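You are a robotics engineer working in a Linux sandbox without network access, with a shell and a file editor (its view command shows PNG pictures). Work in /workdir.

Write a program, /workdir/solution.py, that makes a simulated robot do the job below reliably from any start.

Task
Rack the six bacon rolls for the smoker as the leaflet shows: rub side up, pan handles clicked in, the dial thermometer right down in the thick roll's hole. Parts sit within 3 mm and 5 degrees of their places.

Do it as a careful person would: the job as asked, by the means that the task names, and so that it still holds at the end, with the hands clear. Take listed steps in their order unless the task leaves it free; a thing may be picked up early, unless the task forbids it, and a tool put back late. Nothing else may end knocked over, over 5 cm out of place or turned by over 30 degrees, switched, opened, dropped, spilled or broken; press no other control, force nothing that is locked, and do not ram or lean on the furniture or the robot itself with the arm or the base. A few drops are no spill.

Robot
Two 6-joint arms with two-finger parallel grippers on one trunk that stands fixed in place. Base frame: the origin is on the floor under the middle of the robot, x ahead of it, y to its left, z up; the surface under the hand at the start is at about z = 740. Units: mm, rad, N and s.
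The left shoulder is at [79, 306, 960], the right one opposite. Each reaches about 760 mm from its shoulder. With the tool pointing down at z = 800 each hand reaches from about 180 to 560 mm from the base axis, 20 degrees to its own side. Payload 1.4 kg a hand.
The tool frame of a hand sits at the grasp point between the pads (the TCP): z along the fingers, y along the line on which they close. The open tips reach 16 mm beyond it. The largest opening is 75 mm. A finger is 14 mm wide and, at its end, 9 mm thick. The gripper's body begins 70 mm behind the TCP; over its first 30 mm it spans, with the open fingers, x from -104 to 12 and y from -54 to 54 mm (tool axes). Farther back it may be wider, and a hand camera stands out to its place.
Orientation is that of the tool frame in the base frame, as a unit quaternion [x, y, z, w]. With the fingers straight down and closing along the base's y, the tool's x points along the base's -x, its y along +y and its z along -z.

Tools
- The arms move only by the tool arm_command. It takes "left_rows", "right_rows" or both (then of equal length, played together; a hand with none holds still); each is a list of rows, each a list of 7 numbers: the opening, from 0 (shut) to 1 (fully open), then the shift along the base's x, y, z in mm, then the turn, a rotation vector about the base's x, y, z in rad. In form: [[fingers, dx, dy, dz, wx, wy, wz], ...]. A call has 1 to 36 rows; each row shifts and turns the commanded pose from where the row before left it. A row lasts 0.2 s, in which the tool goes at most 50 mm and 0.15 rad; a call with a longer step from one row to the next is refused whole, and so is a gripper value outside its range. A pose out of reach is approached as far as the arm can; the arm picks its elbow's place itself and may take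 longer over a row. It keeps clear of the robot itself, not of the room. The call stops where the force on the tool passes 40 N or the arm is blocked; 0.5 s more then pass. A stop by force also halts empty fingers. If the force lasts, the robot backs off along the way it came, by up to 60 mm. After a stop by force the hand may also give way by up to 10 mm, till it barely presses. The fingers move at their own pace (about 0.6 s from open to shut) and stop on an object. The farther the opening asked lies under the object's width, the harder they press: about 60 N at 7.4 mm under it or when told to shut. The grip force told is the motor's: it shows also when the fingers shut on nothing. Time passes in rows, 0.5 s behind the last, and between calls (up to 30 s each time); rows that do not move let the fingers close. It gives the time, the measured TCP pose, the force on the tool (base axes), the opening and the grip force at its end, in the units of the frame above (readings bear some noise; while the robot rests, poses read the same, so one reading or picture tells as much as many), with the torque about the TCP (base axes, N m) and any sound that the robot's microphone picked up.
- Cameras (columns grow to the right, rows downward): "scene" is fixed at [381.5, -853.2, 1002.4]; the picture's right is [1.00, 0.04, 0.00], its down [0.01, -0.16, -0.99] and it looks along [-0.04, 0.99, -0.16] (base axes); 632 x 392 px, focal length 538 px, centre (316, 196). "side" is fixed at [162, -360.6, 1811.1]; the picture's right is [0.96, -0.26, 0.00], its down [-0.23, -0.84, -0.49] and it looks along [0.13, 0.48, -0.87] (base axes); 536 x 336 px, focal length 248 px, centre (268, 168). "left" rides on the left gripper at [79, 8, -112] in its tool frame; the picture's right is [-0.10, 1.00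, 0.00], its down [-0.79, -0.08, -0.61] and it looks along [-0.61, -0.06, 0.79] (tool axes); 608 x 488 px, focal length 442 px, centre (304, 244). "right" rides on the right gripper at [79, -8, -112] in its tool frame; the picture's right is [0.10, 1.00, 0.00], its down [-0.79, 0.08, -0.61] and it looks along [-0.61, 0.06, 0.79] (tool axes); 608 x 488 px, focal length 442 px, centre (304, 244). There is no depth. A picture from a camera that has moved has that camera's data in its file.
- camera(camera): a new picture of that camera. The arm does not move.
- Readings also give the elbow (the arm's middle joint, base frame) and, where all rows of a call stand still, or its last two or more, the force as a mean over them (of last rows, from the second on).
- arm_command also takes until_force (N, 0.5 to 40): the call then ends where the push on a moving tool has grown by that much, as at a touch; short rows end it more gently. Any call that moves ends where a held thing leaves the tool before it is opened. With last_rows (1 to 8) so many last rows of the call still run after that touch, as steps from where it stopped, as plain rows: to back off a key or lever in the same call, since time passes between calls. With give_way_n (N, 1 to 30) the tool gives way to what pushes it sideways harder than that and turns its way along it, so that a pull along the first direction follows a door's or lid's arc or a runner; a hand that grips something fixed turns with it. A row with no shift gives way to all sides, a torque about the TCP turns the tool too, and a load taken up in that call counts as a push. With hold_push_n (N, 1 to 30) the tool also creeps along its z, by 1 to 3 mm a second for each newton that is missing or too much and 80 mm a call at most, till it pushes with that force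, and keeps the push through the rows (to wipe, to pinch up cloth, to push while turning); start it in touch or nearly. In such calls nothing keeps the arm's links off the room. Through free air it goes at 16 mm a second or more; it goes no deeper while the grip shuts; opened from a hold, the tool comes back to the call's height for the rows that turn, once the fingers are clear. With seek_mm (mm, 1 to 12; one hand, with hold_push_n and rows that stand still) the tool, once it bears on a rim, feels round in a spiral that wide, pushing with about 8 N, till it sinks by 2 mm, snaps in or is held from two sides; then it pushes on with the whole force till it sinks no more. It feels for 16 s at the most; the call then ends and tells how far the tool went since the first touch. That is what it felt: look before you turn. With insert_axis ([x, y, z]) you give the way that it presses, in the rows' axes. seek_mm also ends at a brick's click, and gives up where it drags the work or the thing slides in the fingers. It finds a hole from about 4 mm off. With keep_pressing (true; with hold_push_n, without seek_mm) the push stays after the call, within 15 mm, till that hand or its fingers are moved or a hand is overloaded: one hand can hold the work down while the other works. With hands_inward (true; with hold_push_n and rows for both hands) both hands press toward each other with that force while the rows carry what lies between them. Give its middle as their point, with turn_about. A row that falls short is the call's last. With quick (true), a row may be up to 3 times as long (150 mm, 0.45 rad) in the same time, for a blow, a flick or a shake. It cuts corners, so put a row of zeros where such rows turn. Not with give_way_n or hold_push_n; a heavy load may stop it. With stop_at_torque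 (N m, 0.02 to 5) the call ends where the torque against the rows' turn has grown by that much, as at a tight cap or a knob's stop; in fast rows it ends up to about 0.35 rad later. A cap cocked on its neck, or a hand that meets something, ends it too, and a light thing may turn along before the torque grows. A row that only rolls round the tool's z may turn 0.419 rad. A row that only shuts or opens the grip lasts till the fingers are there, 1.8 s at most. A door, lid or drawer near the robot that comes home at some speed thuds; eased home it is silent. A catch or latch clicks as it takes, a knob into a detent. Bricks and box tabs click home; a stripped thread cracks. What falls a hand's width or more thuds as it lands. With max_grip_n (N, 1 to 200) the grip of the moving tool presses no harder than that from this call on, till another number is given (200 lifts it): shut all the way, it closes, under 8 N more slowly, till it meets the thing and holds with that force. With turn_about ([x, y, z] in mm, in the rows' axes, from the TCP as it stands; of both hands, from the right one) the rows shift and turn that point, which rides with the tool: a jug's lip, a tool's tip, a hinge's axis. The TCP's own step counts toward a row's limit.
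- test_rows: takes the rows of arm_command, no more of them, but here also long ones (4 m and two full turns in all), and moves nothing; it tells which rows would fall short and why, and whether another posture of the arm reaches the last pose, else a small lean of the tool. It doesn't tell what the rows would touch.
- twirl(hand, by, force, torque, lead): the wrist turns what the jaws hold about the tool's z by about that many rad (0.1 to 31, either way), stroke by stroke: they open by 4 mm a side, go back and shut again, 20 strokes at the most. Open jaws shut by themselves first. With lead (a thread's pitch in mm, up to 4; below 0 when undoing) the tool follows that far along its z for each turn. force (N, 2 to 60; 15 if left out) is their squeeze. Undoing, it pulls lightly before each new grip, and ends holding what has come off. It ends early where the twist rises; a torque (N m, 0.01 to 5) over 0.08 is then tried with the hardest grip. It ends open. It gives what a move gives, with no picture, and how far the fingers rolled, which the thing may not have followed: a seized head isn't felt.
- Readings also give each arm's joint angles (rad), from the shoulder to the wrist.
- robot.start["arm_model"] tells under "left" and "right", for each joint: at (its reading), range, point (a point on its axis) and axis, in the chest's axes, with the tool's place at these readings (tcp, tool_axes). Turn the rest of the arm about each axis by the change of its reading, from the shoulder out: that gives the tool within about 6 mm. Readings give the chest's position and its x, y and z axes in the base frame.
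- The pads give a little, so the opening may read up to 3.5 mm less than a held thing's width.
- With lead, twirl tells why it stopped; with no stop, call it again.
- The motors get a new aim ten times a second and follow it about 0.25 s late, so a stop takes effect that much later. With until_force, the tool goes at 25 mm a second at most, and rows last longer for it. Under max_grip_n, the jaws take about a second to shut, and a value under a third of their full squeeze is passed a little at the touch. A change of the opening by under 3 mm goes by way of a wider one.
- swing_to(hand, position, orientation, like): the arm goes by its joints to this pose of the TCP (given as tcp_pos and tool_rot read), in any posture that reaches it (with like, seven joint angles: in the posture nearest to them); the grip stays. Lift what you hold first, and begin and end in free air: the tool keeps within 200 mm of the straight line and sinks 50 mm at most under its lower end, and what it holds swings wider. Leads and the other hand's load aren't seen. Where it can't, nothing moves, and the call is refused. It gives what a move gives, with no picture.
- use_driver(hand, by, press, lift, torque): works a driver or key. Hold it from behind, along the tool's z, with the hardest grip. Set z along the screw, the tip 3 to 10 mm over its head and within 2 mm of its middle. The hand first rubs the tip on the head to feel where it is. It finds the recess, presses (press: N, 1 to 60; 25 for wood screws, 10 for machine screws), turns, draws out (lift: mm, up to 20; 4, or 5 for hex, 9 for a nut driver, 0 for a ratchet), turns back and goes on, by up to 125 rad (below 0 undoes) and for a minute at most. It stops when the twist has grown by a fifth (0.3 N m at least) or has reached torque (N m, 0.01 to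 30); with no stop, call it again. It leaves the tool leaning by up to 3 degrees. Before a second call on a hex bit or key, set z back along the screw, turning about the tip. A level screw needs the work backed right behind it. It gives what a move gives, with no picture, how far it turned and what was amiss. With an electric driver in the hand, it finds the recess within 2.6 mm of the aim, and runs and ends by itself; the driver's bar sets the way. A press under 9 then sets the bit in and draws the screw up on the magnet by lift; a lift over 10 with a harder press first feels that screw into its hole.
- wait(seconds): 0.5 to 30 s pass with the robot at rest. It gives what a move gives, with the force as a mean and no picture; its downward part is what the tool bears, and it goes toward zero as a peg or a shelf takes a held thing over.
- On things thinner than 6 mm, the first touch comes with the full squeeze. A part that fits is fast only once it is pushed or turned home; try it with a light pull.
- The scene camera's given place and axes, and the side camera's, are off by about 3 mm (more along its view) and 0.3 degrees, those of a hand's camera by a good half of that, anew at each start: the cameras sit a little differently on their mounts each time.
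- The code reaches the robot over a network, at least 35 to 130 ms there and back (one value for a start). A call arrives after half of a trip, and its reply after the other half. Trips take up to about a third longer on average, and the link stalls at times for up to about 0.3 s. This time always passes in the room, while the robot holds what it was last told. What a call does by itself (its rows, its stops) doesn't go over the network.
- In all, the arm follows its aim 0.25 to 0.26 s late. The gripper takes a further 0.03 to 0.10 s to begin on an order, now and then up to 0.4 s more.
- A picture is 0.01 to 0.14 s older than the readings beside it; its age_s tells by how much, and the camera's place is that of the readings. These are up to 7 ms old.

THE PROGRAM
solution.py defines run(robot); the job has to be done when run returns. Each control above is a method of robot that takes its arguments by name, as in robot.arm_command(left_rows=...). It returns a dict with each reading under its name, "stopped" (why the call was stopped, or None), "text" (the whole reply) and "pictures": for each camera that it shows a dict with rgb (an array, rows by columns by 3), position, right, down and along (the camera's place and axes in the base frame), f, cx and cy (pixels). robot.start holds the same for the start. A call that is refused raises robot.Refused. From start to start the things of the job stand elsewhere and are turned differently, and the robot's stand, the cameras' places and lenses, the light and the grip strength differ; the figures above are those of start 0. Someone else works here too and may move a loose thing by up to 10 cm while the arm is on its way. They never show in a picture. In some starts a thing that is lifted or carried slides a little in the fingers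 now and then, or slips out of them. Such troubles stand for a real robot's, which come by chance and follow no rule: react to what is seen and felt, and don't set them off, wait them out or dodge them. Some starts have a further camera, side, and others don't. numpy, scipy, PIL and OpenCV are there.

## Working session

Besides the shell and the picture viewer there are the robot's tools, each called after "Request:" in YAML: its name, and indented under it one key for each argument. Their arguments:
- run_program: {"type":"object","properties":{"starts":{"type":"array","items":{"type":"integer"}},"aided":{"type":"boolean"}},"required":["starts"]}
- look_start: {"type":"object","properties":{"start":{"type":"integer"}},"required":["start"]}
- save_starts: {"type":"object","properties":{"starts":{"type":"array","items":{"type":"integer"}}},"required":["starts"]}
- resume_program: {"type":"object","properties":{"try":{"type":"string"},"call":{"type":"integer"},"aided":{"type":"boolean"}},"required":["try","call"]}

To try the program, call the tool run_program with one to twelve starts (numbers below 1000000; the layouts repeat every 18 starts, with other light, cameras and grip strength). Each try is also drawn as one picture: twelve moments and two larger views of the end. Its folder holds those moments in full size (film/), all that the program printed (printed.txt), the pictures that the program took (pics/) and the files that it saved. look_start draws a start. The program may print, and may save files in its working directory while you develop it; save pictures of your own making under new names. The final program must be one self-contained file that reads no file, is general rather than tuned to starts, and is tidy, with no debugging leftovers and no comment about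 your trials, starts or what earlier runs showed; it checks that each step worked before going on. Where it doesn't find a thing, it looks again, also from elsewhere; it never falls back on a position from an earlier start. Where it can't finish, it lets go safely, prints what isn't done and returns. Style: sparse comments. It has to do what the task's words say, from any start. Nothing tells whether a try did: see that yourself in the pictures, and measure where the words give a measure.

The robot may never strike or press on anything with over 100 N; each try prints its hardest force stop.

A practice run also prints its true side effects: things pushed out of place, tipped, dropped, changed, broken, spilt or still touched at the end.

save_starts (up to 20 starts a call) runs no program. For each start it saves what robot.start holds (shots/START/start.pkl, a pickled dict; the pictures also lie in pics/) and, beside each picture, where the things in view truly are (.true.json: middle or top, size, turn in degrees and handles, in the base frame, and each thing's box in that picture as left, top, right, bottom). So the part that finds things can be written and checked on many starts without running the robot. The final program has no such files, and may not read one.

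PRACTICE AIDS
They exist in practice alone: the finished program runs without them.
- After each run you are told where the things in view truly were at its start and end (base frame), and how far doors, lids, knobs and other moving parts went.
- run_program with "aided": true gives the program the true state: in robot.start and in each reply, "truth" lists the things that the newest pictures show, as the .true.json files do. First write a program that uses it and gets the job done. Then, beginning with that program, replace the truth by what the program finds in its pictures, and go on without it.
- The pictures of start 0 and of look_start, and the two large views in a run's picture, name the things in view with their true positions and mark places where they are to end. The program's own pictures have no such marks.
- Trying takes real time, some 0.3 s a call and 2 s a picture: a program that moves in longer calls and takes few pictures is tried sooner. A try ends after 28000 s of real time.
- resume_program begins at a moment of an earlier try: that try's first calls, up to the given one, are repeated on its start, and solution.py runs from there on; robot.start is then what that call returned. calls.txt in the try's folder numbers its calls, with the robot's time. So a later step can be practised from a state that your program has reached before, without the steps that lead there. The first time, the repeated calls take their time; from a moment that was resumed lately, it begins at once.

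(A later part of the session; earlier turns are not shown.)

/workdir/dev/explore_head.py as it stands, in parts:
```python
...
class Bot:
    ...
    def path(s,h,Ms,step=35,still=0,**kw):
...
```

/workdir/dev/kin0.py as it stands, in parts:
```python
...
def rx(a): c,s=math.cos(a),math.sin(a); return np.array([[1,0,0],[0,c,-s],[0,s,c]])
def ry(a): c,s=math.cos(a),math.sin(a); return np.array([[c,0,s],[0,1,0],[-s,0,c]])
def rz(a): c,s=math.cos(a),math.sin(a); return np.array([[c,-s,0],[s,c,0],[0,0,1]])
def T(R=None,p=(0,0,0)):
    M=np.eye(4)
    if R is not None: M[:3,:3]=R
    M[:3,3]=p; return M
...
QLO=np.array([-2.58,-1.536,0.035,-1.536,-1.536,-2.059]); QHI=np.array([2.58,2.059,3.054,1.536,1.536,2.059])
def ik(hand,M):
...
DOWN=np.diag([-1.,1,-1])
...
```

View /workdir/tmp/m.png

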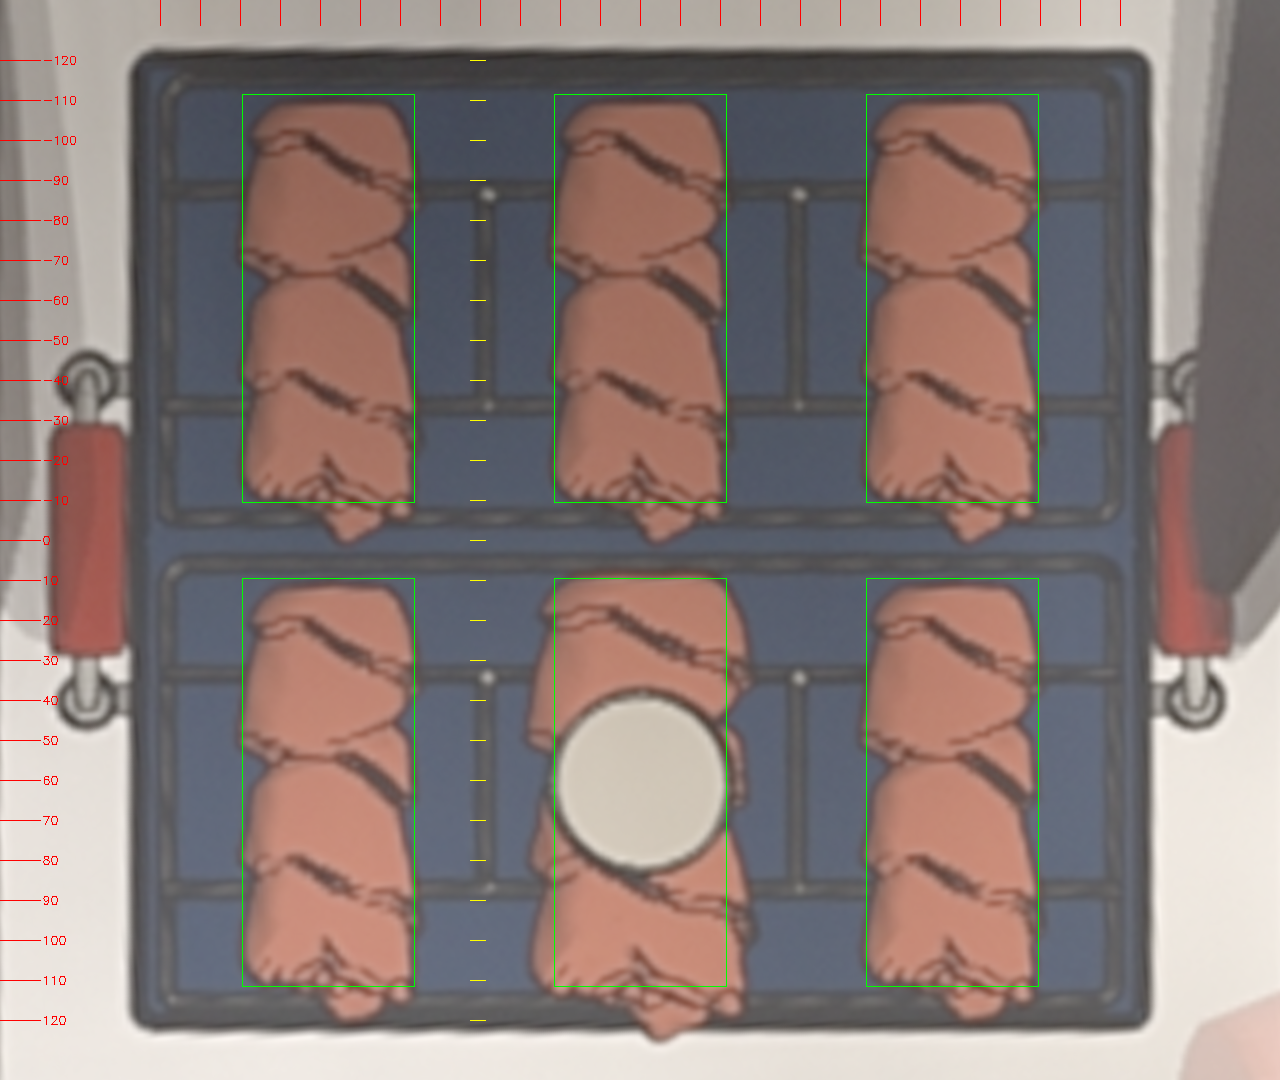

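```bash
cd /workdir; cat > dev/layouts.py <<'E'
import json,glob
def layout(s):
    th={}
    for f in glob.glob(f'/workdir/shots/{s}/pics/*.true.json'):
        for t in json.load(open(f))['things']: th[(t['name'],tuple(t['centre']))]=t
    o={}
    for k in sorted(th): o.setdefault(k[0],[]).append(th[k])
    return o
E
cat > tmp/o.py <<'E'
import sys; sys.path.insert(0,'dev')
from util import *; from layouts import *
D=np.radians
def ok(h,M,up=40):
    for dz in (0,up):
        q=ik(h,T(None,(0,0,dz))@M)
        if q is None or q[2]<0.5 or (q<QLO+.08).any() or (q>QHI-.08).any(): return False
    return True
def best(h,poses,cands):
    for name,Gm in cands:
        if all(ok(h,P@Gm) for P in poses): return name
rackg=sorted([((az,p,y),T(rz(D(az))@ry(-D(p))@DOWN,(0,y,20))) for az in (90,-90) for p in range(-30,50,5) for y in (0,)],key=lambda c:abs(c[0][1]))
rackc=sorted([((az,p,y),T(rz(D(az))@ry(-D(p))@DOWN,(0,y,28))) for az in (0,) for p in range(-30,50,5) for y in (39,-39)],key=lambda c:abs(c[0][1]))
hg=sorted([((az,p,r),T(rz(D(az))@rx(D(r))@ry(-D(p))@DOWN,(0,0,72))) for az in (90,-90) for p in range(-30,50,5) for r in range(-60,61,5)],key=lambda c:np.hypot(*c[0][1:]))
rg=sorted([((az,p),T(rz(D(az))@ry(-D(p))@DOWN,(0,0,8))) for az in (0,180) for p in range(-30,60,5)],key=lambda c:abs(c[0][1]))
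for s in range(18):
    L=layout(s); px,py,_=L['blue drip pan'][0]['centre']
    R=[T(None,(*t['centre'][:2],750)) for t in L['wire cradle rack']]; S=[T(None,(px+d,py,744)) for d in (-60.5,60.5)]
    H=sorted([T(None,(*t['centre'][:2],754)) for t in L['red pan handle']],key=lambda M:M[1,3])
    K=lambda sd,f:T(rz(f*np.pi/2),(px,py+sd*139,746))
    print(s,(px,py),'rack',[best('right',[R[i],S[j]],rackg) for i,j in ((0,0),(1,1))],[best('right',[R[i],S[j]],rackc) for i,j in ((0,0),(1,1))],'L',best('left',S,rackg),
      '| H',[[best('right',[H[i],K(sd,f)],hg) for f in (1,-1)] for i,sd in ((0,-1),(1,1))],'L',best('left',[K(-1,1),K(1,1)],hg))
    print('      rolls',[best('left',[T(None,(px+a,py+b,776))],rg) for a in (60.5,-60.5) for b in (-78,0,78)],[best('left',[T(rz(D(t['yaw']+90)),t['centre'])],rg) for t in L['slim bacon roll'][-2:]+L['thick bacon roll']],'th',best('left',[T(None,np.add(L['dial meat thermometer'][0]['centre'],(0,0,60)))],rg))
E
python3 tmp/o.py | sed 's/, /,/g'
```

```text
0 (415.0,92.0) rack [(90,5,0),(90,30,0)] [(0,0,-39),(0,20,-39)] L (-90,0,0) | H [[(-90,0,0),(90,0,0)],[(-90,20,30),None]] L (-90,5,-5)
      rolls [(0,10),(0,0),(0,0),(0,0),(0,0),(0,0)] [(0,0),(0,0),(0,15)] th (0,15)
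1 (415.0,42.0) rack [(90,0,0),(90,20,0)] [(0,0,39),(0,10,-39)] L (-90,0,0) | H [[(-90,0,5),(90,0,0)],[(-90,20,20),(90,45,0)]] L (-90,10,-10)
      rolls [(0,15),(0,5),(0,0),(0,0),(0,0),(0,0)] [(0,0),(0,0),(0,0)] th (0,15)
2 (365.0,42.0) rack [(90,0,0),(90,5,0)] [(0,0,39),(0,0,-39)] L (-90,0,0) | H [[(-90,0,0),(90,0,0)],[(-90,5,20),(90,30,5)]] L (-90,0,-5)
      rolls [(0,5),(0,0),(0,0),(0,0),(0,0),(0,0)] [(0,0),(0,0),(0,0)] th (0,5)
3 (315.0,42.0) rack [(90,0,0),(90,0,0)] [(0,0,39),(0,0,-39)] L (-90,0,0) | H [[(-90,0,0),(90,0,0)],[(90,-5,-5),(-90,-5,-5)]] L (-90,0,0)
      rolls [(0,0),(0,0),(0,0),(0,0),(0,0),(0,0)] [(0,0),(0,0),(0,0)] th (0,0)
4 (365.0,42.0) rack [(90,0,0),(90,5,0)] [(0,0,39),(0,0,-39)] L (-90,0,0) | H [[(-90,0,0),(90,0,0)],[(-90,5,20),(90,30,5)]] L (-90,0,-5)
      rolls [(0,5),(0,0),(0,0),(0,0),(0,0),(0,0)] [(0,0),(0,0),(0,0)] th (0,5)
5 (365.0,-58.0) rack [(90,0,0),(90,0,0)] [(0,0,39),(0,0,39)] L (-90,10,0) | H [[(-90,0,0),(90,0,0)],[(-90,0,5),(90,0,5)]] L (-90,10,-20)
      rolls [(0,30),(0,10),(0,0),(0,5),(0,0),(0,0)] [(0,0),(0,0),(180,0)] th (0,15)
6 (415.0,92.0) rack [(90,5,0),(90,30,0)] [(0,0,-39),(0,20,-39)] L (-90,0,0) | H [[(-90,0,0),(90,0,0)],[(-90,20,30),None]] L (-90,5,-5)
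      rolls [(0,10),(0,0),(0,0),(0,0),(0,0),(0,0)] [(0,0),(0,0),(0,5)] th (0,15)
7 (365.0,-58.0) rack [(90,0,0),(90,0,0)] [(0,0,39),(0,0,39)] L (-90,10,0) | H [[(-90,0,0),(90,0,0)],[(-90,0,5),(90,0,5)]] L (-90,10,-20)
      rolls [(0,30),(0,10),(0,0),(0,5),(0,0),(0,0)] [(0,0),(0,0),(0,0)] th (0,5)
8 (465.0,-8.0) rack [(90,0,0),(90,25,0)] [(0,0,39),(0,15,-39)] L (-90,25,0) | H [[(-90,0,15),(90,0,-10)],[(-90,20,20),None]] L (-90,20,-20)
      rolls [(0,40),(0,25),(0,15),(0,10),(0,0),(0,0)] [(0,0),(0,0),(0,5)] th (0,25)
9 (465.0,-8.0) rack [(90,0,0),(90,25,0)] [(0,0,39),(0,15,-39)] L (-90,25,0) | H [[(-90,0,15),(90,0,-10)],[(-90,20,20),None]] L (-90,20,-20)
      rolls [(0,40),(0,25),(0,15),(0,10),(0,0),(0,0)] [(0,0),(0,0),(0,0)] th (0,30)
10 (365.0,42.0) rack [(90,0,0),(90,5,0)] [(0,0,39),(0,0,-39)] L (-90,0,0) | H [[(-90,0,0),(90,0,0)],[(-90,5,20),(90,20,10)]] L (-90,0,-5)
      rolls [(0,5),(0,0),(0,0),(0,0),(0,0),(0,0)] [(0,0),(0,0),(0,0)] th (0,0)
11 (515.0,42.0) rack [(90,10,0),None] [(0,5,-39),(0,35,-39)] L (90,-25,0) | H [[(-90,5,20),(90,20,-20)],[(-90,30,30),None]] L (-90,30,-10)
      rolls [(0,40),(0,25),(0,20),(0,10),(0,0),(0,0)] [(0,10),(0,10),(180,-15)] th (0,40)
12 (415.0,-8.0) rack [(90,0,0),(90,5,0)] [(0,0,39),(0,5,-39)] L (-90,10,0) | H [[(-90,0,5),(90,-5,0)],[(-90,10,15),(90,30,0)]] L (-90,15,-15)
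      rolls [(0,30),(0,10),(0,0),(0,0),(0,0),(0,0)] [(0,0),(0,0),(180,10)] th (0,15)
13 (415.0,-58.0) rack [(90,0,0),(90,0,0)] [(0,0,39),(0,0,-39)] L (-90,20,0) | H [[(-90,5,5),(90,-5,0)],[(-90,5,10),(90,15,0)]] L (-90,15,-25)
      rolls [(0,40),(0,20),(0,5),(0,15),(0,0),(0,0)] [(0,0),(0,0),(0,0)] th (0,15)
14 (465.0,42.0) rack [(90,0,0),(90,35,0)] [(0,0,-39),(0,20,-39)] L (-90,15,0) | H [[(-90,5,10),(90,5,-10)],[(-90,25,25),None]] L (-90,15,-15)
      rolls [(0,30),(0,15),(0,5),(0,0),(0,0),(0,0)] [(0,0),(0,0),(0,15)] th (0,25)
15 (415.0,-8.0) rack [(90,0,0),(90,5,0)] [(0,0,39),(0,5,-39)] L (-90,10,0) | H [[(-90,0,5),(90,0,0)],[(-90,10,15),(90,30,0)]] L (-90,15,-15)
      rolls [(0,30),(0,10),(0,0),(0,0),(0,0),(0,0)] [(0,0),(0,0),(180,0)] th (0,15)
16 (515.0,92.0) rack [(90,25,0),None] [(0,15,-39),(0,40,-39)] L (90,-15,0) | H [[(-90,5,20),(90,30,-25)],[(-90,35,40),None]] L (-90,15,-20)
      rolls [(0,30),(0,20),(0,15),(0,5),(0,0),(0,0)] [(0,10),(0,5),(0,45)] th (0,35)
17 (415.0,-8.0) rack [(90,0,0),(90,5,0)] [(0,0,39),(0,5,-39)] L (-90,10,0) | H [[(-90,0,5),(90,0,0)],[(-90,10,15),(90,30,0)]] L (-90,15,-15)
      rolls [(0,30),(0,10),(0,0),(0,0),(0,0),(0,0)] [(0,0),(0,0),(0,0)] th (0,15)
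```

```bash
cd /workdir; ls; ls dev tmp runs | head -120; cat dev/kin0.py dev/explore_head.py
```

```text
dev
pics
runs
shots
solution.py
start0
tmp
dev:
ba.py
explore_head.py
geo.py
kin0.py
layouts.py
sfm.py
util.py

runs:
002_start4
003_start0
005_start4
006_start3
007_start3

tmp:
C3.pkl
C4.pkl
C4cov.pkl
M4.npy
a.py
a2.py
b.py
c.py
crop.py
d.py
e.py
f.py
g.py
h.py
i.py
j.py
k.py
l.py
left0.png
left1.png
m.png
m1.png
m2.png
mask_left.npy
mask_right.npy
mont.py
n.py
o.py
right0.png
right1.png
scene0.png
scene1.png
side0.png
side1.png
x.py
import numpy as np, math
from scipy.spatial.transform import Rotation as Rot
def rx(a): c,s=math.cos(a),math.sin(a); return np.array([[1,0,0],[0,c,-s],[0,s,c]])
def ry(a): c,s=math.cos(a),math.sin(a); return np.array([[c,0,s],[0,1,0],[-s,0,c]])
def rz(a): c,s=math.cos(a),math.sin(a); return np.array([[c,-s,0],[s,c,0],[0,0,1]])
def T(R=None,p=(0,0,0)):
    M=np.eye(4)
    if R is not None: M[:3,:3]=R
    M[:3,3]=p; return M
def inv(M): return T(M[:3,:3].T,-M[:3,:3].T@M[:3,3])
SIDE={'left':1,'right':-1}
def conv(hand,q):
    s=-SIDE[hand]; return np.array([s*q[0],q[1],q[3],q[4],s*(q[5]-np.pi/2),s*q[6]])
def fk(hand,q,P=(20,264,245,60,73.9,166.4,43.8)):
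    M=T(rz(q[0]),(60,300*SIDE[hand],960))@T(ry(q[1]),(P[0],0,0))@T(ry(q[2]),(0,0,P[1]))@T(ry(q[3]),(-P[3],0,P[2]))
    return M@T(rx(q[4]),(0,0,P[4]))@T(rz(q[5]))@T(None,(P[6],0,P[5]))
QLO=np.array([-2.58,-1.536,0.035,-1.536,-1.536,-2.059]); QHI=np.array([2.58,2.059,3.054,1.536,1.536,2.059])
def ik(hand,M):
    R=M[:3,:3]; W=M[:3,3]-43.8*R[:,0]-166.4*R[:,2]-(60,300*SIDE[hand],960)
    q1=math.atan2(W[1],W[0]); A=rz(-q1)@R
    q5=-math.asin(A[1,2]); s=math.atan2(A[0,2],A[2,2])%(2*np.pi); q6=math.atan2(A[1,0],A[1,1])
    r=math.hypot(W[0],W[1])-20-73.9*math.sin(s); z=W[2]-73.9*math.cos(s)
    L1,L2=264,math.hypot(245,60); c=(r*r+z*z-L1*L1-L2*L2)/(2*L1*L2)
    if abs(c)>1: return None
    e=math.acos(c); q2=math.atan2(r,z)-math.atan2(L2*math.sin(e),L1+L2*c); q3=e+math.atan2(60,245)
    q=np.array([q1,q2,q3,s-q2-q3,q5,q6])
    return q if np.all(q>QLO) and np.all(q<QHI) else None
DOWN=np.diag([-1.,1,-1])
CAM={'left':T(np.array([[-0.098,-0.787,-0.609],[0.995,-0.077,-0.060],[0,-0.612,0.791]]),(78.9,8,-112)),
     'right':T(np.array([[0.098,-0.787,-0.609],[0.995,0.077,0.060],[0,-0.612,0.791]]),(78.9,-7.5,-112.8))}
import pickle
class Bot:
    def __init__(s,robot):
        s.robot=robot; s.r=robot.start; s.log=[]; s.shots=[]
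        s.cmd={h:s.read(h) for h in SIDE}; s.g={h:1.0 for h in SIDE}
    def read(s,h): return T(Rot.from_quat(s.r[h+'_tool_rot']).as_matrix(),s.r[h+'_tcp_pos'])
    def q(s,h): return conv(h,s.r[h+'_joint angles'])
    def rows(s,h,rows,**kw):
        r=s.robot.arm_command(**{h+'_rows':[[float(x) for x in row] for row in rows]},**kw); s.r=r
        s.log.append((h,np.array(rows),kw,{k:v for k,v in r.items() if k!='pictures'}))
        ex=[l for l in r['text'].split('\n') if not l.startswith(('left_','right_','chest','time','left joints','right joints'))]
        if ex: print('   ',ex)
        return r
    def path(s,h,Ms,step=35,still=0,**kw):
        rows=[]; A=s.read(h) if s.cmd[h] is None else s.cmd[h]
        for M in Ms:
            dp=M[:3,3]-A[:3,3]; dw=Rot.from_matrix(M[:3,:3]@A[:3,:3].T).as_rotvec()
            n=int(max(1,np.ceil(np.linalg.norm(dp)/step),np.ceil(np.linalg.norm(dw)/0.13)))
            rows+=[[s.g[h],*(dp/n),*(dw/n)]]*n; A=M
        rows+=[[s.g[h],0,0,0,0,0,0]]*still
        for i in range(0,len(rows),36): s.rows(h,rows[i:i+36],**kw)
        s.cmd[h]=None
        E=s.read(h); print(h,'err',np.round(E[:3,3]-A[:3,3],1),np.round(np.degrees(Rot.from_matrix(E[:3,:3]@A[:3,:3].T).as_rotvec()),1),'F',s.r[h+'_ft_force'],s.r[h+'_gripper_width'],s.r[h+'_gripper_force'])
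    def go(s,h,M,**kw): s.path(h,[M],**kw)
    def goq(s,h,M,lift=0,**kw):
        q0=s.q(h); q1=ik(h,M); n=int(np.ceil(np.abs(q1-q0).max()/0.1))+1
        Ms=[]
        for t in np.linspace(0,1,n+1)[1:]:
            N=fk(h,q0+(q1-q0)*t); U=N.copy(); U[2,3]+=lift*4*t*(1-t)
            Ms.append(U if ik(h,U) is not None else N)
        s.path(h,Ms,step=48,**kw)
    def grip(s,h,g,**kw):
        s.g[h]=g; s.rows(h,[[g,0,0,0,0,0,0]]*3,**kw); print('grip',s.r[h+'_gripper_width'],s.r[h+'_gripper_force'])
    def shot(s,c,tag=''):
        r=s.robot.camera(camera=c); p=dict(r['pictures'][c]); p['cam']=c; p['tag']=tag; p['truth']=r.get('truth')
        p['r']={k:v for k,v in s.r.items() if k not in('pictures','truth','text')}; s.shots.append(p); return p
    def save(s): pickle.dump({'start':s.robot.start,'log':s.log,'shots':s.shots},open('data.pkl','wb'))
def look_pose(h,target,az,el,dist,pix=(304,150)):
    """tool pose with the target at a pixel; az: heading of the view, el: how steep."""
    R=rz(az)@ry(el-np.pi/2)@DOWN
    C=T(R)@CAM[h]; d=np.array([(pix[0]-304)/442.2,(pix[1]-244)/442.2,1]); d/=np.linalg.norm(d)
    return T(R,np.array(target)-C[:3,:3]@d*dist-C[:3,3])
def things(robot,name): return [t for t in (robot.start['truth']['things'] if isinstance(robot.start['truth'],dict) else robot.start['truth']) if name in t['name']]
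```

```bash
cd /workdir; cat dev/util.py dev/geo.py dev/ba.py dev/layouts.py tmp/mont.py tmp/crop.py
```

```text
import sys,pickle,cv2,numpy as np
sys.path.insert(0,'/workdir/dev')
from kin0 import *
np.set_printoptions(precision=2,suppress=True,linewidth=170)
def camT(p):
    R=np.c_[p['right'],p['down'],p['along']]; u,_,v=np.linalg.svd(R); return T(u@v,p['position'])
def proj(C,X,p):
    Y=(np.asarray(X,float)-C[:3,3])@C[:3,:3]
    return Y[...,:2]/np.maximum(Y[...,2:],1)*p['f']+(p['cx']-.5,p['cy']-.5)
def tf(M,X): return np.asarray(X,float)@M[:3,:3].T+M[:3,3]
def rect(x,y,z): return np.array([[-x,-y,z],[x,-y,z],[x,y,z],[-x,y,z],[-x,-y,z]],float)
def draw(im,uv,col=(0,255,0),sc=1):
    cv2.polylines(im,[np.round(np.clip((uv+.5)*sc-.5,-1e4,1e4)*16).astype(np.int32)],False,col,1,cv2.LINE_AA,4)
def bgr(p,sc=1):
    im=np.ascontiguousarray(p['rgb'][...,::-1])
    return im if sc==1 else cv2.resize(im,None,fx=sc,fy=sc,interpolation=cv2.INTER_CUBIC)
def mont(ims,cols,out='/workdir/tmp/m.png',sc=1,rot=True,labels=None):
    o=[]
    for i,im in enumerate(ims):
        im=im[::-1,::-1].copy() if rot else im.copy()
        if sc!=1: im=cv2.resize(im,None,fx=sc,fy=sc,interpolation=cv2.INTER_AREA if sc<1 else cv2.INTER_CUBIC)
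        cv2.putText(im,str(labels[i]) if labels is not None else str(i),(4,16),0,.55,(0,255,255),1); o.append(im)
    while len(o)%cols: o.append(np.zeros_like(o[0]))
    cv2.imwrite(out,np.vstack([np.hstack(o[i:i+cols]) for i in range(0,len(o),cols)]))
def se3(v): return T(Rot.from_rotvec(v[3:]).as_matrix(),v[:3])
def vec(M): return np.r_[M[:3,3],Rot.from_matrix(M[:3,:3]).as_rotvec()]
def vecd(M): return np.r_[M[:3,3],np.degrees(Rot.from_matrix(M[:3,:3]).as_rotvec())]
from util import *
from scipy.ndimage import gaussian_filter1d, maximum_filter1d
MASK={h:cv2.dilate(np.load(f'/workdir/tmp/mask_{h}.npy'),np.ones((13,13),np.uint8)) for h in SIDE}
# samples: P(3) t(3) r side kind n1(3) n2(3)
def seg(a,b,n,r=0,kind=0,n1=(0,0,1),n2=None,trim=.08,col=(0,0,0)):
    a,b=np.array(a,float),np.array(b,float); s=np.linspace(trim,1-trim,n)[:,None]; t=(b-a)/np.linalg.norm(b-a)
    return np.c_[a+s*(b-a),np.tile([*t,r,kind,*n1,*(n1 if n2 is None else n2),*col],(n,1))]
def circ(c,R,n,kind=0,n1=(0,0,1),col=(0,0,0)):
    a=np.arange(n)*2*np.pi/n; e=np.c_[np.cos(a),np.sin(a),0*a]
    return np.c_[c+R*e,-e[:,1],e[:,0],0*a,np.tile([0,kind,*n1,*n1,*col],(n,1))]
# kinds: 0 edge seen if n1 or n2 faces; 1 silhouette edge (exactly one faces); 2 tube; 3 edge seen only if both face
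def box(x,y,z0,z1,n,c=(0,0),foot=True,top=1,trim=.08,col=(0,0,0)):
    o=[]; K=[(x,-y),(x,y),(-x,y),(-x,-y)]; N=[(1,0,0),(0,1,0),(-1,0,0),(0,-1,0)]
    for i in range(4):
        a,b=np.add(K[i],c),np.add(K[(i+1)%4],c)
        o.append(seg((*a,z1),(*b,z1),n,0,top,(0,0,1),N[i],trim,col))
        if foot: o.append(seg((*a,z0),(*b,z0),n,0,0,N[i],trim=trim,col=col))
    return np.vstack(o)
def pan(g):
    o=[box(g['px'],g['py'],g['pz0'],g['pz'],16,foot=False,col=(0,.7,0))]+[seg((x*g['px0'],y*g['py0'],g['pz0']),(-y*g['px0'],x*g['py0'],g['pz0']),16,0,0,((x-y)/2,(x+y)/2,0),col=(0,.7,0)) for x,y in ((1,-1),(1,1),(-1,1),(-1,-1))]
    for sx in (-1,1):
        for sy in (-1,1):
            c=np.array([sx*g['sx'],sy*g['sy'],g['sz']]); o+=[circ(c,g['sR'],12,col=(-.7,.7,0))]
    return np.vstack(o)
def rack(g):
    X,Y=g['rx'],g['ry']; r=2; o=[]
    for s in (-1,1):
        o+=[seg((s*X,-Y,2),(s*X,Y,2),16,r,2),seg((-X,s*Y,2),(X,s*Y,2),8,r,2),seg((-g['wx'],s*g['cp']/2,g['wz']),(g['wx'],s*g['cp']/2,g['wz']),6,r,2,trim=.15)]
        for k in (-1,0,1):
            y=k*g['cp']; x=s*g['wx']; f=g['cf']
            o+=[seg((x,y-f,g['cz']),(x,y+f,g['cz']),4,r,2,trim=.15)]+[seg((x,y+u*f,g['cz']),(x,y+u*g['cp']/2,g['wz']),3,r,2,trim=.25) for u in (-1,1)]
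    return np.vstack(o)
def handle(g):
    o=[seg((0,-g['hl'],g['hz']),(0,g['hl'],g['hz']),10,g['hr'],2)]
    for s in (-1,1):
        o+=[seg((0,s*g['hy'],g['hc']+4),(0,s*g['hy'],g['hz']-8),8,g['lr'],2),circ((0,s*g['hy'],g['hc']),g['cR'],10)]
    return np.vstack(o)
G=dict(px=123,py=128,px0=122,py0=127,pz0=0,pz=22,sx=40,sy=138,sz=30,sR=8,rx=55,ry=119,wx=27,wz=25,cp=78,cf=16,cz=12,hl=30,hz=72,hr=9.5,hy=40,hc=24,lr=3,cR=6,bx=136,by=75,bw=13,bl=55,bz=36,rbz=10,mbz=10)
def rboard(g): return np.vstack([box(165,140,0,g['rbz'],12,foot=False)]+[box(g['bw'],g['bl'],10,g['bz'],5,(g['bx'],s*g['by']),foot=False,top=0) for s in (-1,1)])
def mboard(g): return box(165,122.5,0,g['mbz'],12,foot=False,col=(-.7,.7,0))
def view(A,M,p):
    """A: samples, M: object in camera. returns uv, normal, half width, visible"""
    X=tf(M,A[:,:3]); t=A[:,3:6]@M[:3,:3].T; z=np.maximum(X[:,2:],1); uv=X[:,:2]/z*p['f']+(p['cx']-.5,p['cy']-.5)
    d=t[:,:2]-X[:,:2]/z*t[:,2:]; L=np.linalg.norm(d,axis=1); n=np.c_[d[:,1],-d[:,0]]/L[:,None]
    e=inv(M)[:3,3]-A[:,:3]; e/=np.linalg.norm(e,axis=1)[:,None]; f1=(e*A[:,8:11]).sum(1); f2=(e*A[:,11:14]).sum(1); k=A[:,7]
    vis=np.select([k==0,k==1,k==3],[(f1>.08)|(f2>.08),f1*f2<0,(f1>.05)&(f2>.05)],True)&(L>.3)&(X[:,2]>30)
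    return uv,n,A[:,6]*p['f']/z[:,0],vis
def profiles(p,uv,n,w,A,D,sig=0.7):
    tube=A[:,7]==2
    im=p['F']; W=int(D+np.ceil(w.max())+4); s=np.arange(-W,W+.1,.5); t=np.c_[-n[:,1],n[:,0]]; pr=0
    for k in (-1.5,0,1.5):
        q=(uv[:,None]+s[None,:,None]*n[:,None]+k*t[:,None]).astype(np.float32)
        pr=pr+cv2.remap(im,q[...,0],q[...,1],cv2.INTER_LINEAR,borderMode=cv2.BORDER_REPLICATE)/3
    bad=cv2.remap(MASK[p['cam']],q[...,0],q[...,1],cv2.INTER_NEAREST,borderValue=1)>0
    gr=gaussian_filter1d(pr,sig*2,axis=1,order=1)*2; g=np.where(A[:,14:17].any(1)[:,None],np.maximum(-(gr*A[:,None,14:17]).sum(2),0),np.linalg.norm(gr,axis=2)); g[bad]=0
    g=np.sqrt(g+1)-1
    d=np.arange(-D,D+.1,.5); f=lambda o:cv2.remap(g.astype(np.float32),((d[None]+o[:,None]+W)*2).astype(np.float32),np.tile(np.arange(len(uv),dtype=np.float32)[:,None],(1,len(d))),cv2.INTER_LINEAR)
    a,b=f(w),f(-w); return d,np.where(tube[:,None],np.sqrt(a*b),a)
def prep(p):
    x=p['rgb'].astype(np.float32); l=x.mean(2)+12
    p['F']=np.dstack([np.log(l)*40,(x[...,0]-x[...,2])/l*90,(x[...,0]+x[...,2]-2*x[...,1])/l*45]).astype(np.float32)
def peaks(d,R,sig):
    Rw=R*np.exp(-.5*(d/sig)**2); k=Rw.argmax(1).clip(1,len(d)-2); i=np.arange(len(R))
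    for _ in range(3): k=(k+np.where(R[i,k+1]>R[i,k],1,np.where(R[i,k-1]>R[i,k],-1,0))).clip(1,len(d)-2)
    a,b,c=R[i,k-1],R[i,k],R[i,k+1]; ok=(b>=a)&(b>=c)&(b>.5)
    return d[k]+.25*(a-c)/np.minimum(a-2*b+c,-1e-6),b*ok
def inside(p,uv):
    u=np.round(uv).astype(int); ok=(u[:,0]>3)&(u[:,0]<604)&(u[:,1]>3)&(u[:,1]<484); ok[ok]=MASK[p['cam']][u[ok,1],u[ok,0]]==0; return ok
def place(A,M):
    B=A.copy(); B[:,:3]=tf(M,A[:,:3])
    for c in (3,8,11): B[:,c:c+3]=A[:,c:c+3]@M[:3,:3].T
    return B
def search(p,A,C,sig,D=40,rng=np.random.default_rng(0)):
    uv,n,w,vis=view(A,inv(C),p); ok=vis&inside(p,uv); A=A[ok]; uv,n,w=uv[ok],n[ok],w[ok]
    if len(A)<10: return C
    J=np.stack([((view(A,inv(C@se3(e)),p)[0]-uv)*n).sum(1)*100 for e in np.diag(sig)*.01],1)
    d,R=profiles(p,uv,n,w,A,D); R=R-gaussian_filter1d(R,16,axis=1)
    X=rng.normal(size=(3000,6))*.8; i=np.arange(len(A))
    for bl in (5,4,3,2,1.5,1,.7):
        Rb=gaussian_filter1d(maximum_filter1d(R,int(bl*2)+1,axis=1),bl,axis=1); Rb[:,[0,-1]]=0
        sc=Rb[i,np.round((X@J.T+D)*2).astype(int).clip(0,len(d)-1)].sum(1)-1.5*(X*X).sum(1)
        top=X[np.argsort(-sc)[:60]]; L=np.linalg.cholesky(np.linalg.inv(J.T@J/len(J)/bl**2*6+np.eye(6)*4))
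        X=np.vstack([top,np.repeat(top,40,0)+rng.normal(size=(2400,6))@L.T])
    return C@se3(top[0]*sig)
def show(p,A,C,sc=1,col=(0,255,0),im=None):
    im=bgr(p,sc) if im is None else im; uv,n,w,vis=view(A,inv(C),p); t=np.c_[-n[:,1],n[:,0]]
    for k in np.where(vis&inside(p,uv))[0]:
        for s in ((-1,1) if w[k]>0 else (0,)): draw(im,np.array([uv[k]+s*w[k]*n[k]+u*t[k]*1.5 for u in (-1,1)]),col,sc)
    return im
from geo import *
ASG=np.r_[[.05]*6,[20]*3,[1.8,1.8,1.8,.004,.004,.004],[.015]*4]
def armcam(h,q,th):
    M=fk(h,q); g=np.array([(fk(h,q+v)[2,3]-M[2,3])*1e4/300 for v in np.eye(6)[1:5]*1e-4])
    return T(None,th[6:9])@fk(h,q+th[:6]+np.r_[0,g*th[15:19],0])@se3(th[9:15])@CAM[h]
LOC=np.array([.5,.5,.5,.002,.002,.002])
def bundle(S,OB,G,fixed,extra=None,its=(8,6,5,4,3,2.5,2,1.5,1.5,1.5)):
    for p in S: prep(p)
    keys=list(G); g0=np.array([G[k] for k in keys],float); NG=len(keys); NO=3*len(OB); NA=len(ASG)
    def scene(x):
        g=dict(zip(keys,g0+x[:NG])); o=x[NG:NG+NO].reshape(-1,3)
        return np.vstack([place(f(g),T(rz(np.radians(c[3]+e[2])),(c[0]+e[0],c[1]+e[1],c[2]))) for (f,c),e in zip(OB,o)])
    x=np.zeros(NG+NO); A=scene(x); C0=[camT(p) for p in S]; Q=[ik(p['cam'],c@inv(CAM[p['cam']])) for p,c in zip(S,C0)]
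    sig=np.array([7,7,7,.04,.04,.04]); th={h:np.zeros(NA) for h in SIDE}
    Cs=[search(p,A,search(p,A,C,sig,50),sig/2,20) for p,C in zip(S,C0)]
    sg=np.r_[np.where(np.isin(keys,fixed),.05,4),.01,.01,.01,np.full(NO-3,.5)]; n0=len(x); n1=n0+2*NA
    for it,s in enumerate(its):
        A=scene(x); dA=[scene(x+e*.01) for e in np.eye(n0)]; N=n1+6*len(S); H=np.zeros((N,N)); b=np.zeros(N); rs=[]; le=[]
        H[range(n1),range(n1)]+=1/np.r_[sg,ASG,ASG]**2; b[:n1]-=np.r_[x/sg**2,th['left']/ASG**2,th['right']/ASG**2]
        for k,p in enumerate(S):
            h=p['cam']; K=armcam(h,Q[k],th[h])
            if it in (3,4): Cs[k]=search(p,A,K,sig/(5 if it==3 else 10),12)
            Kt=K@inv(CAM[h]); er=lambda K,C:vec(inv(K@inv(CAM[h]))@C@inv(CAM[h])); e0=er(K,Cs[k]); le.append(e0)
            J=np.stack([(er(armcam(h,Q[k],th[h]+v),Cs[k])-e0)*1e5 for v in np.eye(NA)*1e-5]+[(er(K,Cs[k]@se3(v))-e0)*1e5 for v in np.eye(6)*1e-5],1)
            ic=np.r_[n1+6*k:n1+6*k+6]; ia=np.r_[n0+NA*(h=='right')+np.arange(NA),ic]; L=LOC*(4 if it<2 else 1); W=1/L**2/(1+((e0/L)**2).sum()/20*(it>0))
            H[np.ix_(ia,ia)]+=J.T@(J*W[:,None]); b[ia]-=J.T@(W*e0)
            M=inv(Cs[k]); uv,n,w,vis=view(A,M,p); ok=vis&inside(p,uv); uv,n,w=uv[ok],n[ok],w[ok]; ix=np.r_[:n0,ic]
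            if ok.sum()<5: rs.append(0); continue
            e,q=peaks(*profiles(p,uv,n,w,A[ok],12),s*1.5)
            J=np.stack([((view(B[ok],M,p)[0]-uv)*n).sum(1)*100 for B in dA]+[((view(A[ok],inv(Cs[k]@se3(v)),p)[0]-uv)*n).sum(1)*1e4 for v in np.eye(6)*1e-4],1)
            W=np.minimum(q,2)/2/(1+(e/(s/2))**2)**2/.6**2; H[np.ix_(ix,ix)]+=J.T@(J*W[:,None]); b[ix]+=J.T@(W*e); rs.append(np.median(abs(e)))
        dx=np.linalg.solve(H,b); x+=dx[:n0]; th['left']+=dx[n0:n0+NA]; th['right']+=dx[n0+NA:n1]; Cs=[C@se3(v) for C,v in zip(Cs,dx[n1:].reshape(-1,6))]
    print(np.array(rs)); print({k:round(float(v),1) for k,v in zip(keys,g0+x[:NG]) if k not in fixed}); print(x[NG:].reshape(-1,3).ravel())
    for h in SIDE: print(h,np.where(ASG<1,np.degrees(th[h]),th[h]),np.array([e for e,p in zip(le,S) if p['cam']==h]).std(0)*[1,1,1,57,57,57])
    return Cs,th,scene(x),np.array(le)
import json,glob
def layout(s):
    th={}
    for f in glob.glob(f'/workdir/shots/{s}/pics/*.true.json'):
        for t in json.load(open(f))['things']: th[(t['name'],tuple(t['centre']))]=t
    o={}
    for k in sorted(th): o.setdefault(k[0],[]).append(th[k])
    return o
import sys,cv2,numpy as np
# mont.py out cols scale rot files...
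out,cols,sc,rot=sys.argv[1],int(sys.argv[2]),float(sys.argv[3]),int(sys.argv[4])
ims=[]
for f in sys.argv[5:]:
    im=cv2.imread(f)
    if rot: im=im[::-1,::-1].copy()
    im=cv2.resize(im,None,fx=sc,fy=sc,interpolation=cv2.INTER_CUBIC if sc>1 else cv2.INTER_AREA)
    if ims: im=cv2.resize(im,ims[0].shape[1::-1])
    cv2.putText(im,'/'.join(f.split('/')[-3::2])[:-4],(5,15),0,.5,(0,255,255),1); ims.append(im)
while len(ims)%cols: ims.append(np.zeros_like(ims[0]))
cv2.imwrite(out,np.vstack([np.hstack(ims[i:i+cols]) for i in range(0,len(ims),cols)]))
import sys,cv2,numpy as np
# crop.py out rot size (file x0 y0 x1 y1)...
out,rot,size=sys.argv[1],int(sys.argv[2]),int(sys.argv[3]); a=sys.argv[4:]; ims=[]
for i in range(0,len(a),5):
    im=cv2.imread(a[i])
    if rot: im=im[::-1,::-1].copy()
    x0,y0,x1,y1=map(int,a[i+1:i+5]); c=im[y0:y1,x0:x1]
    s=size/c.shape[0]
    ims.append(cv2.resize(c,(int(c.shape[1]*s),size),interpolation=cv2.INTER_CUBIC))
cv2.imwrite(out,np.hstack(ims))
```

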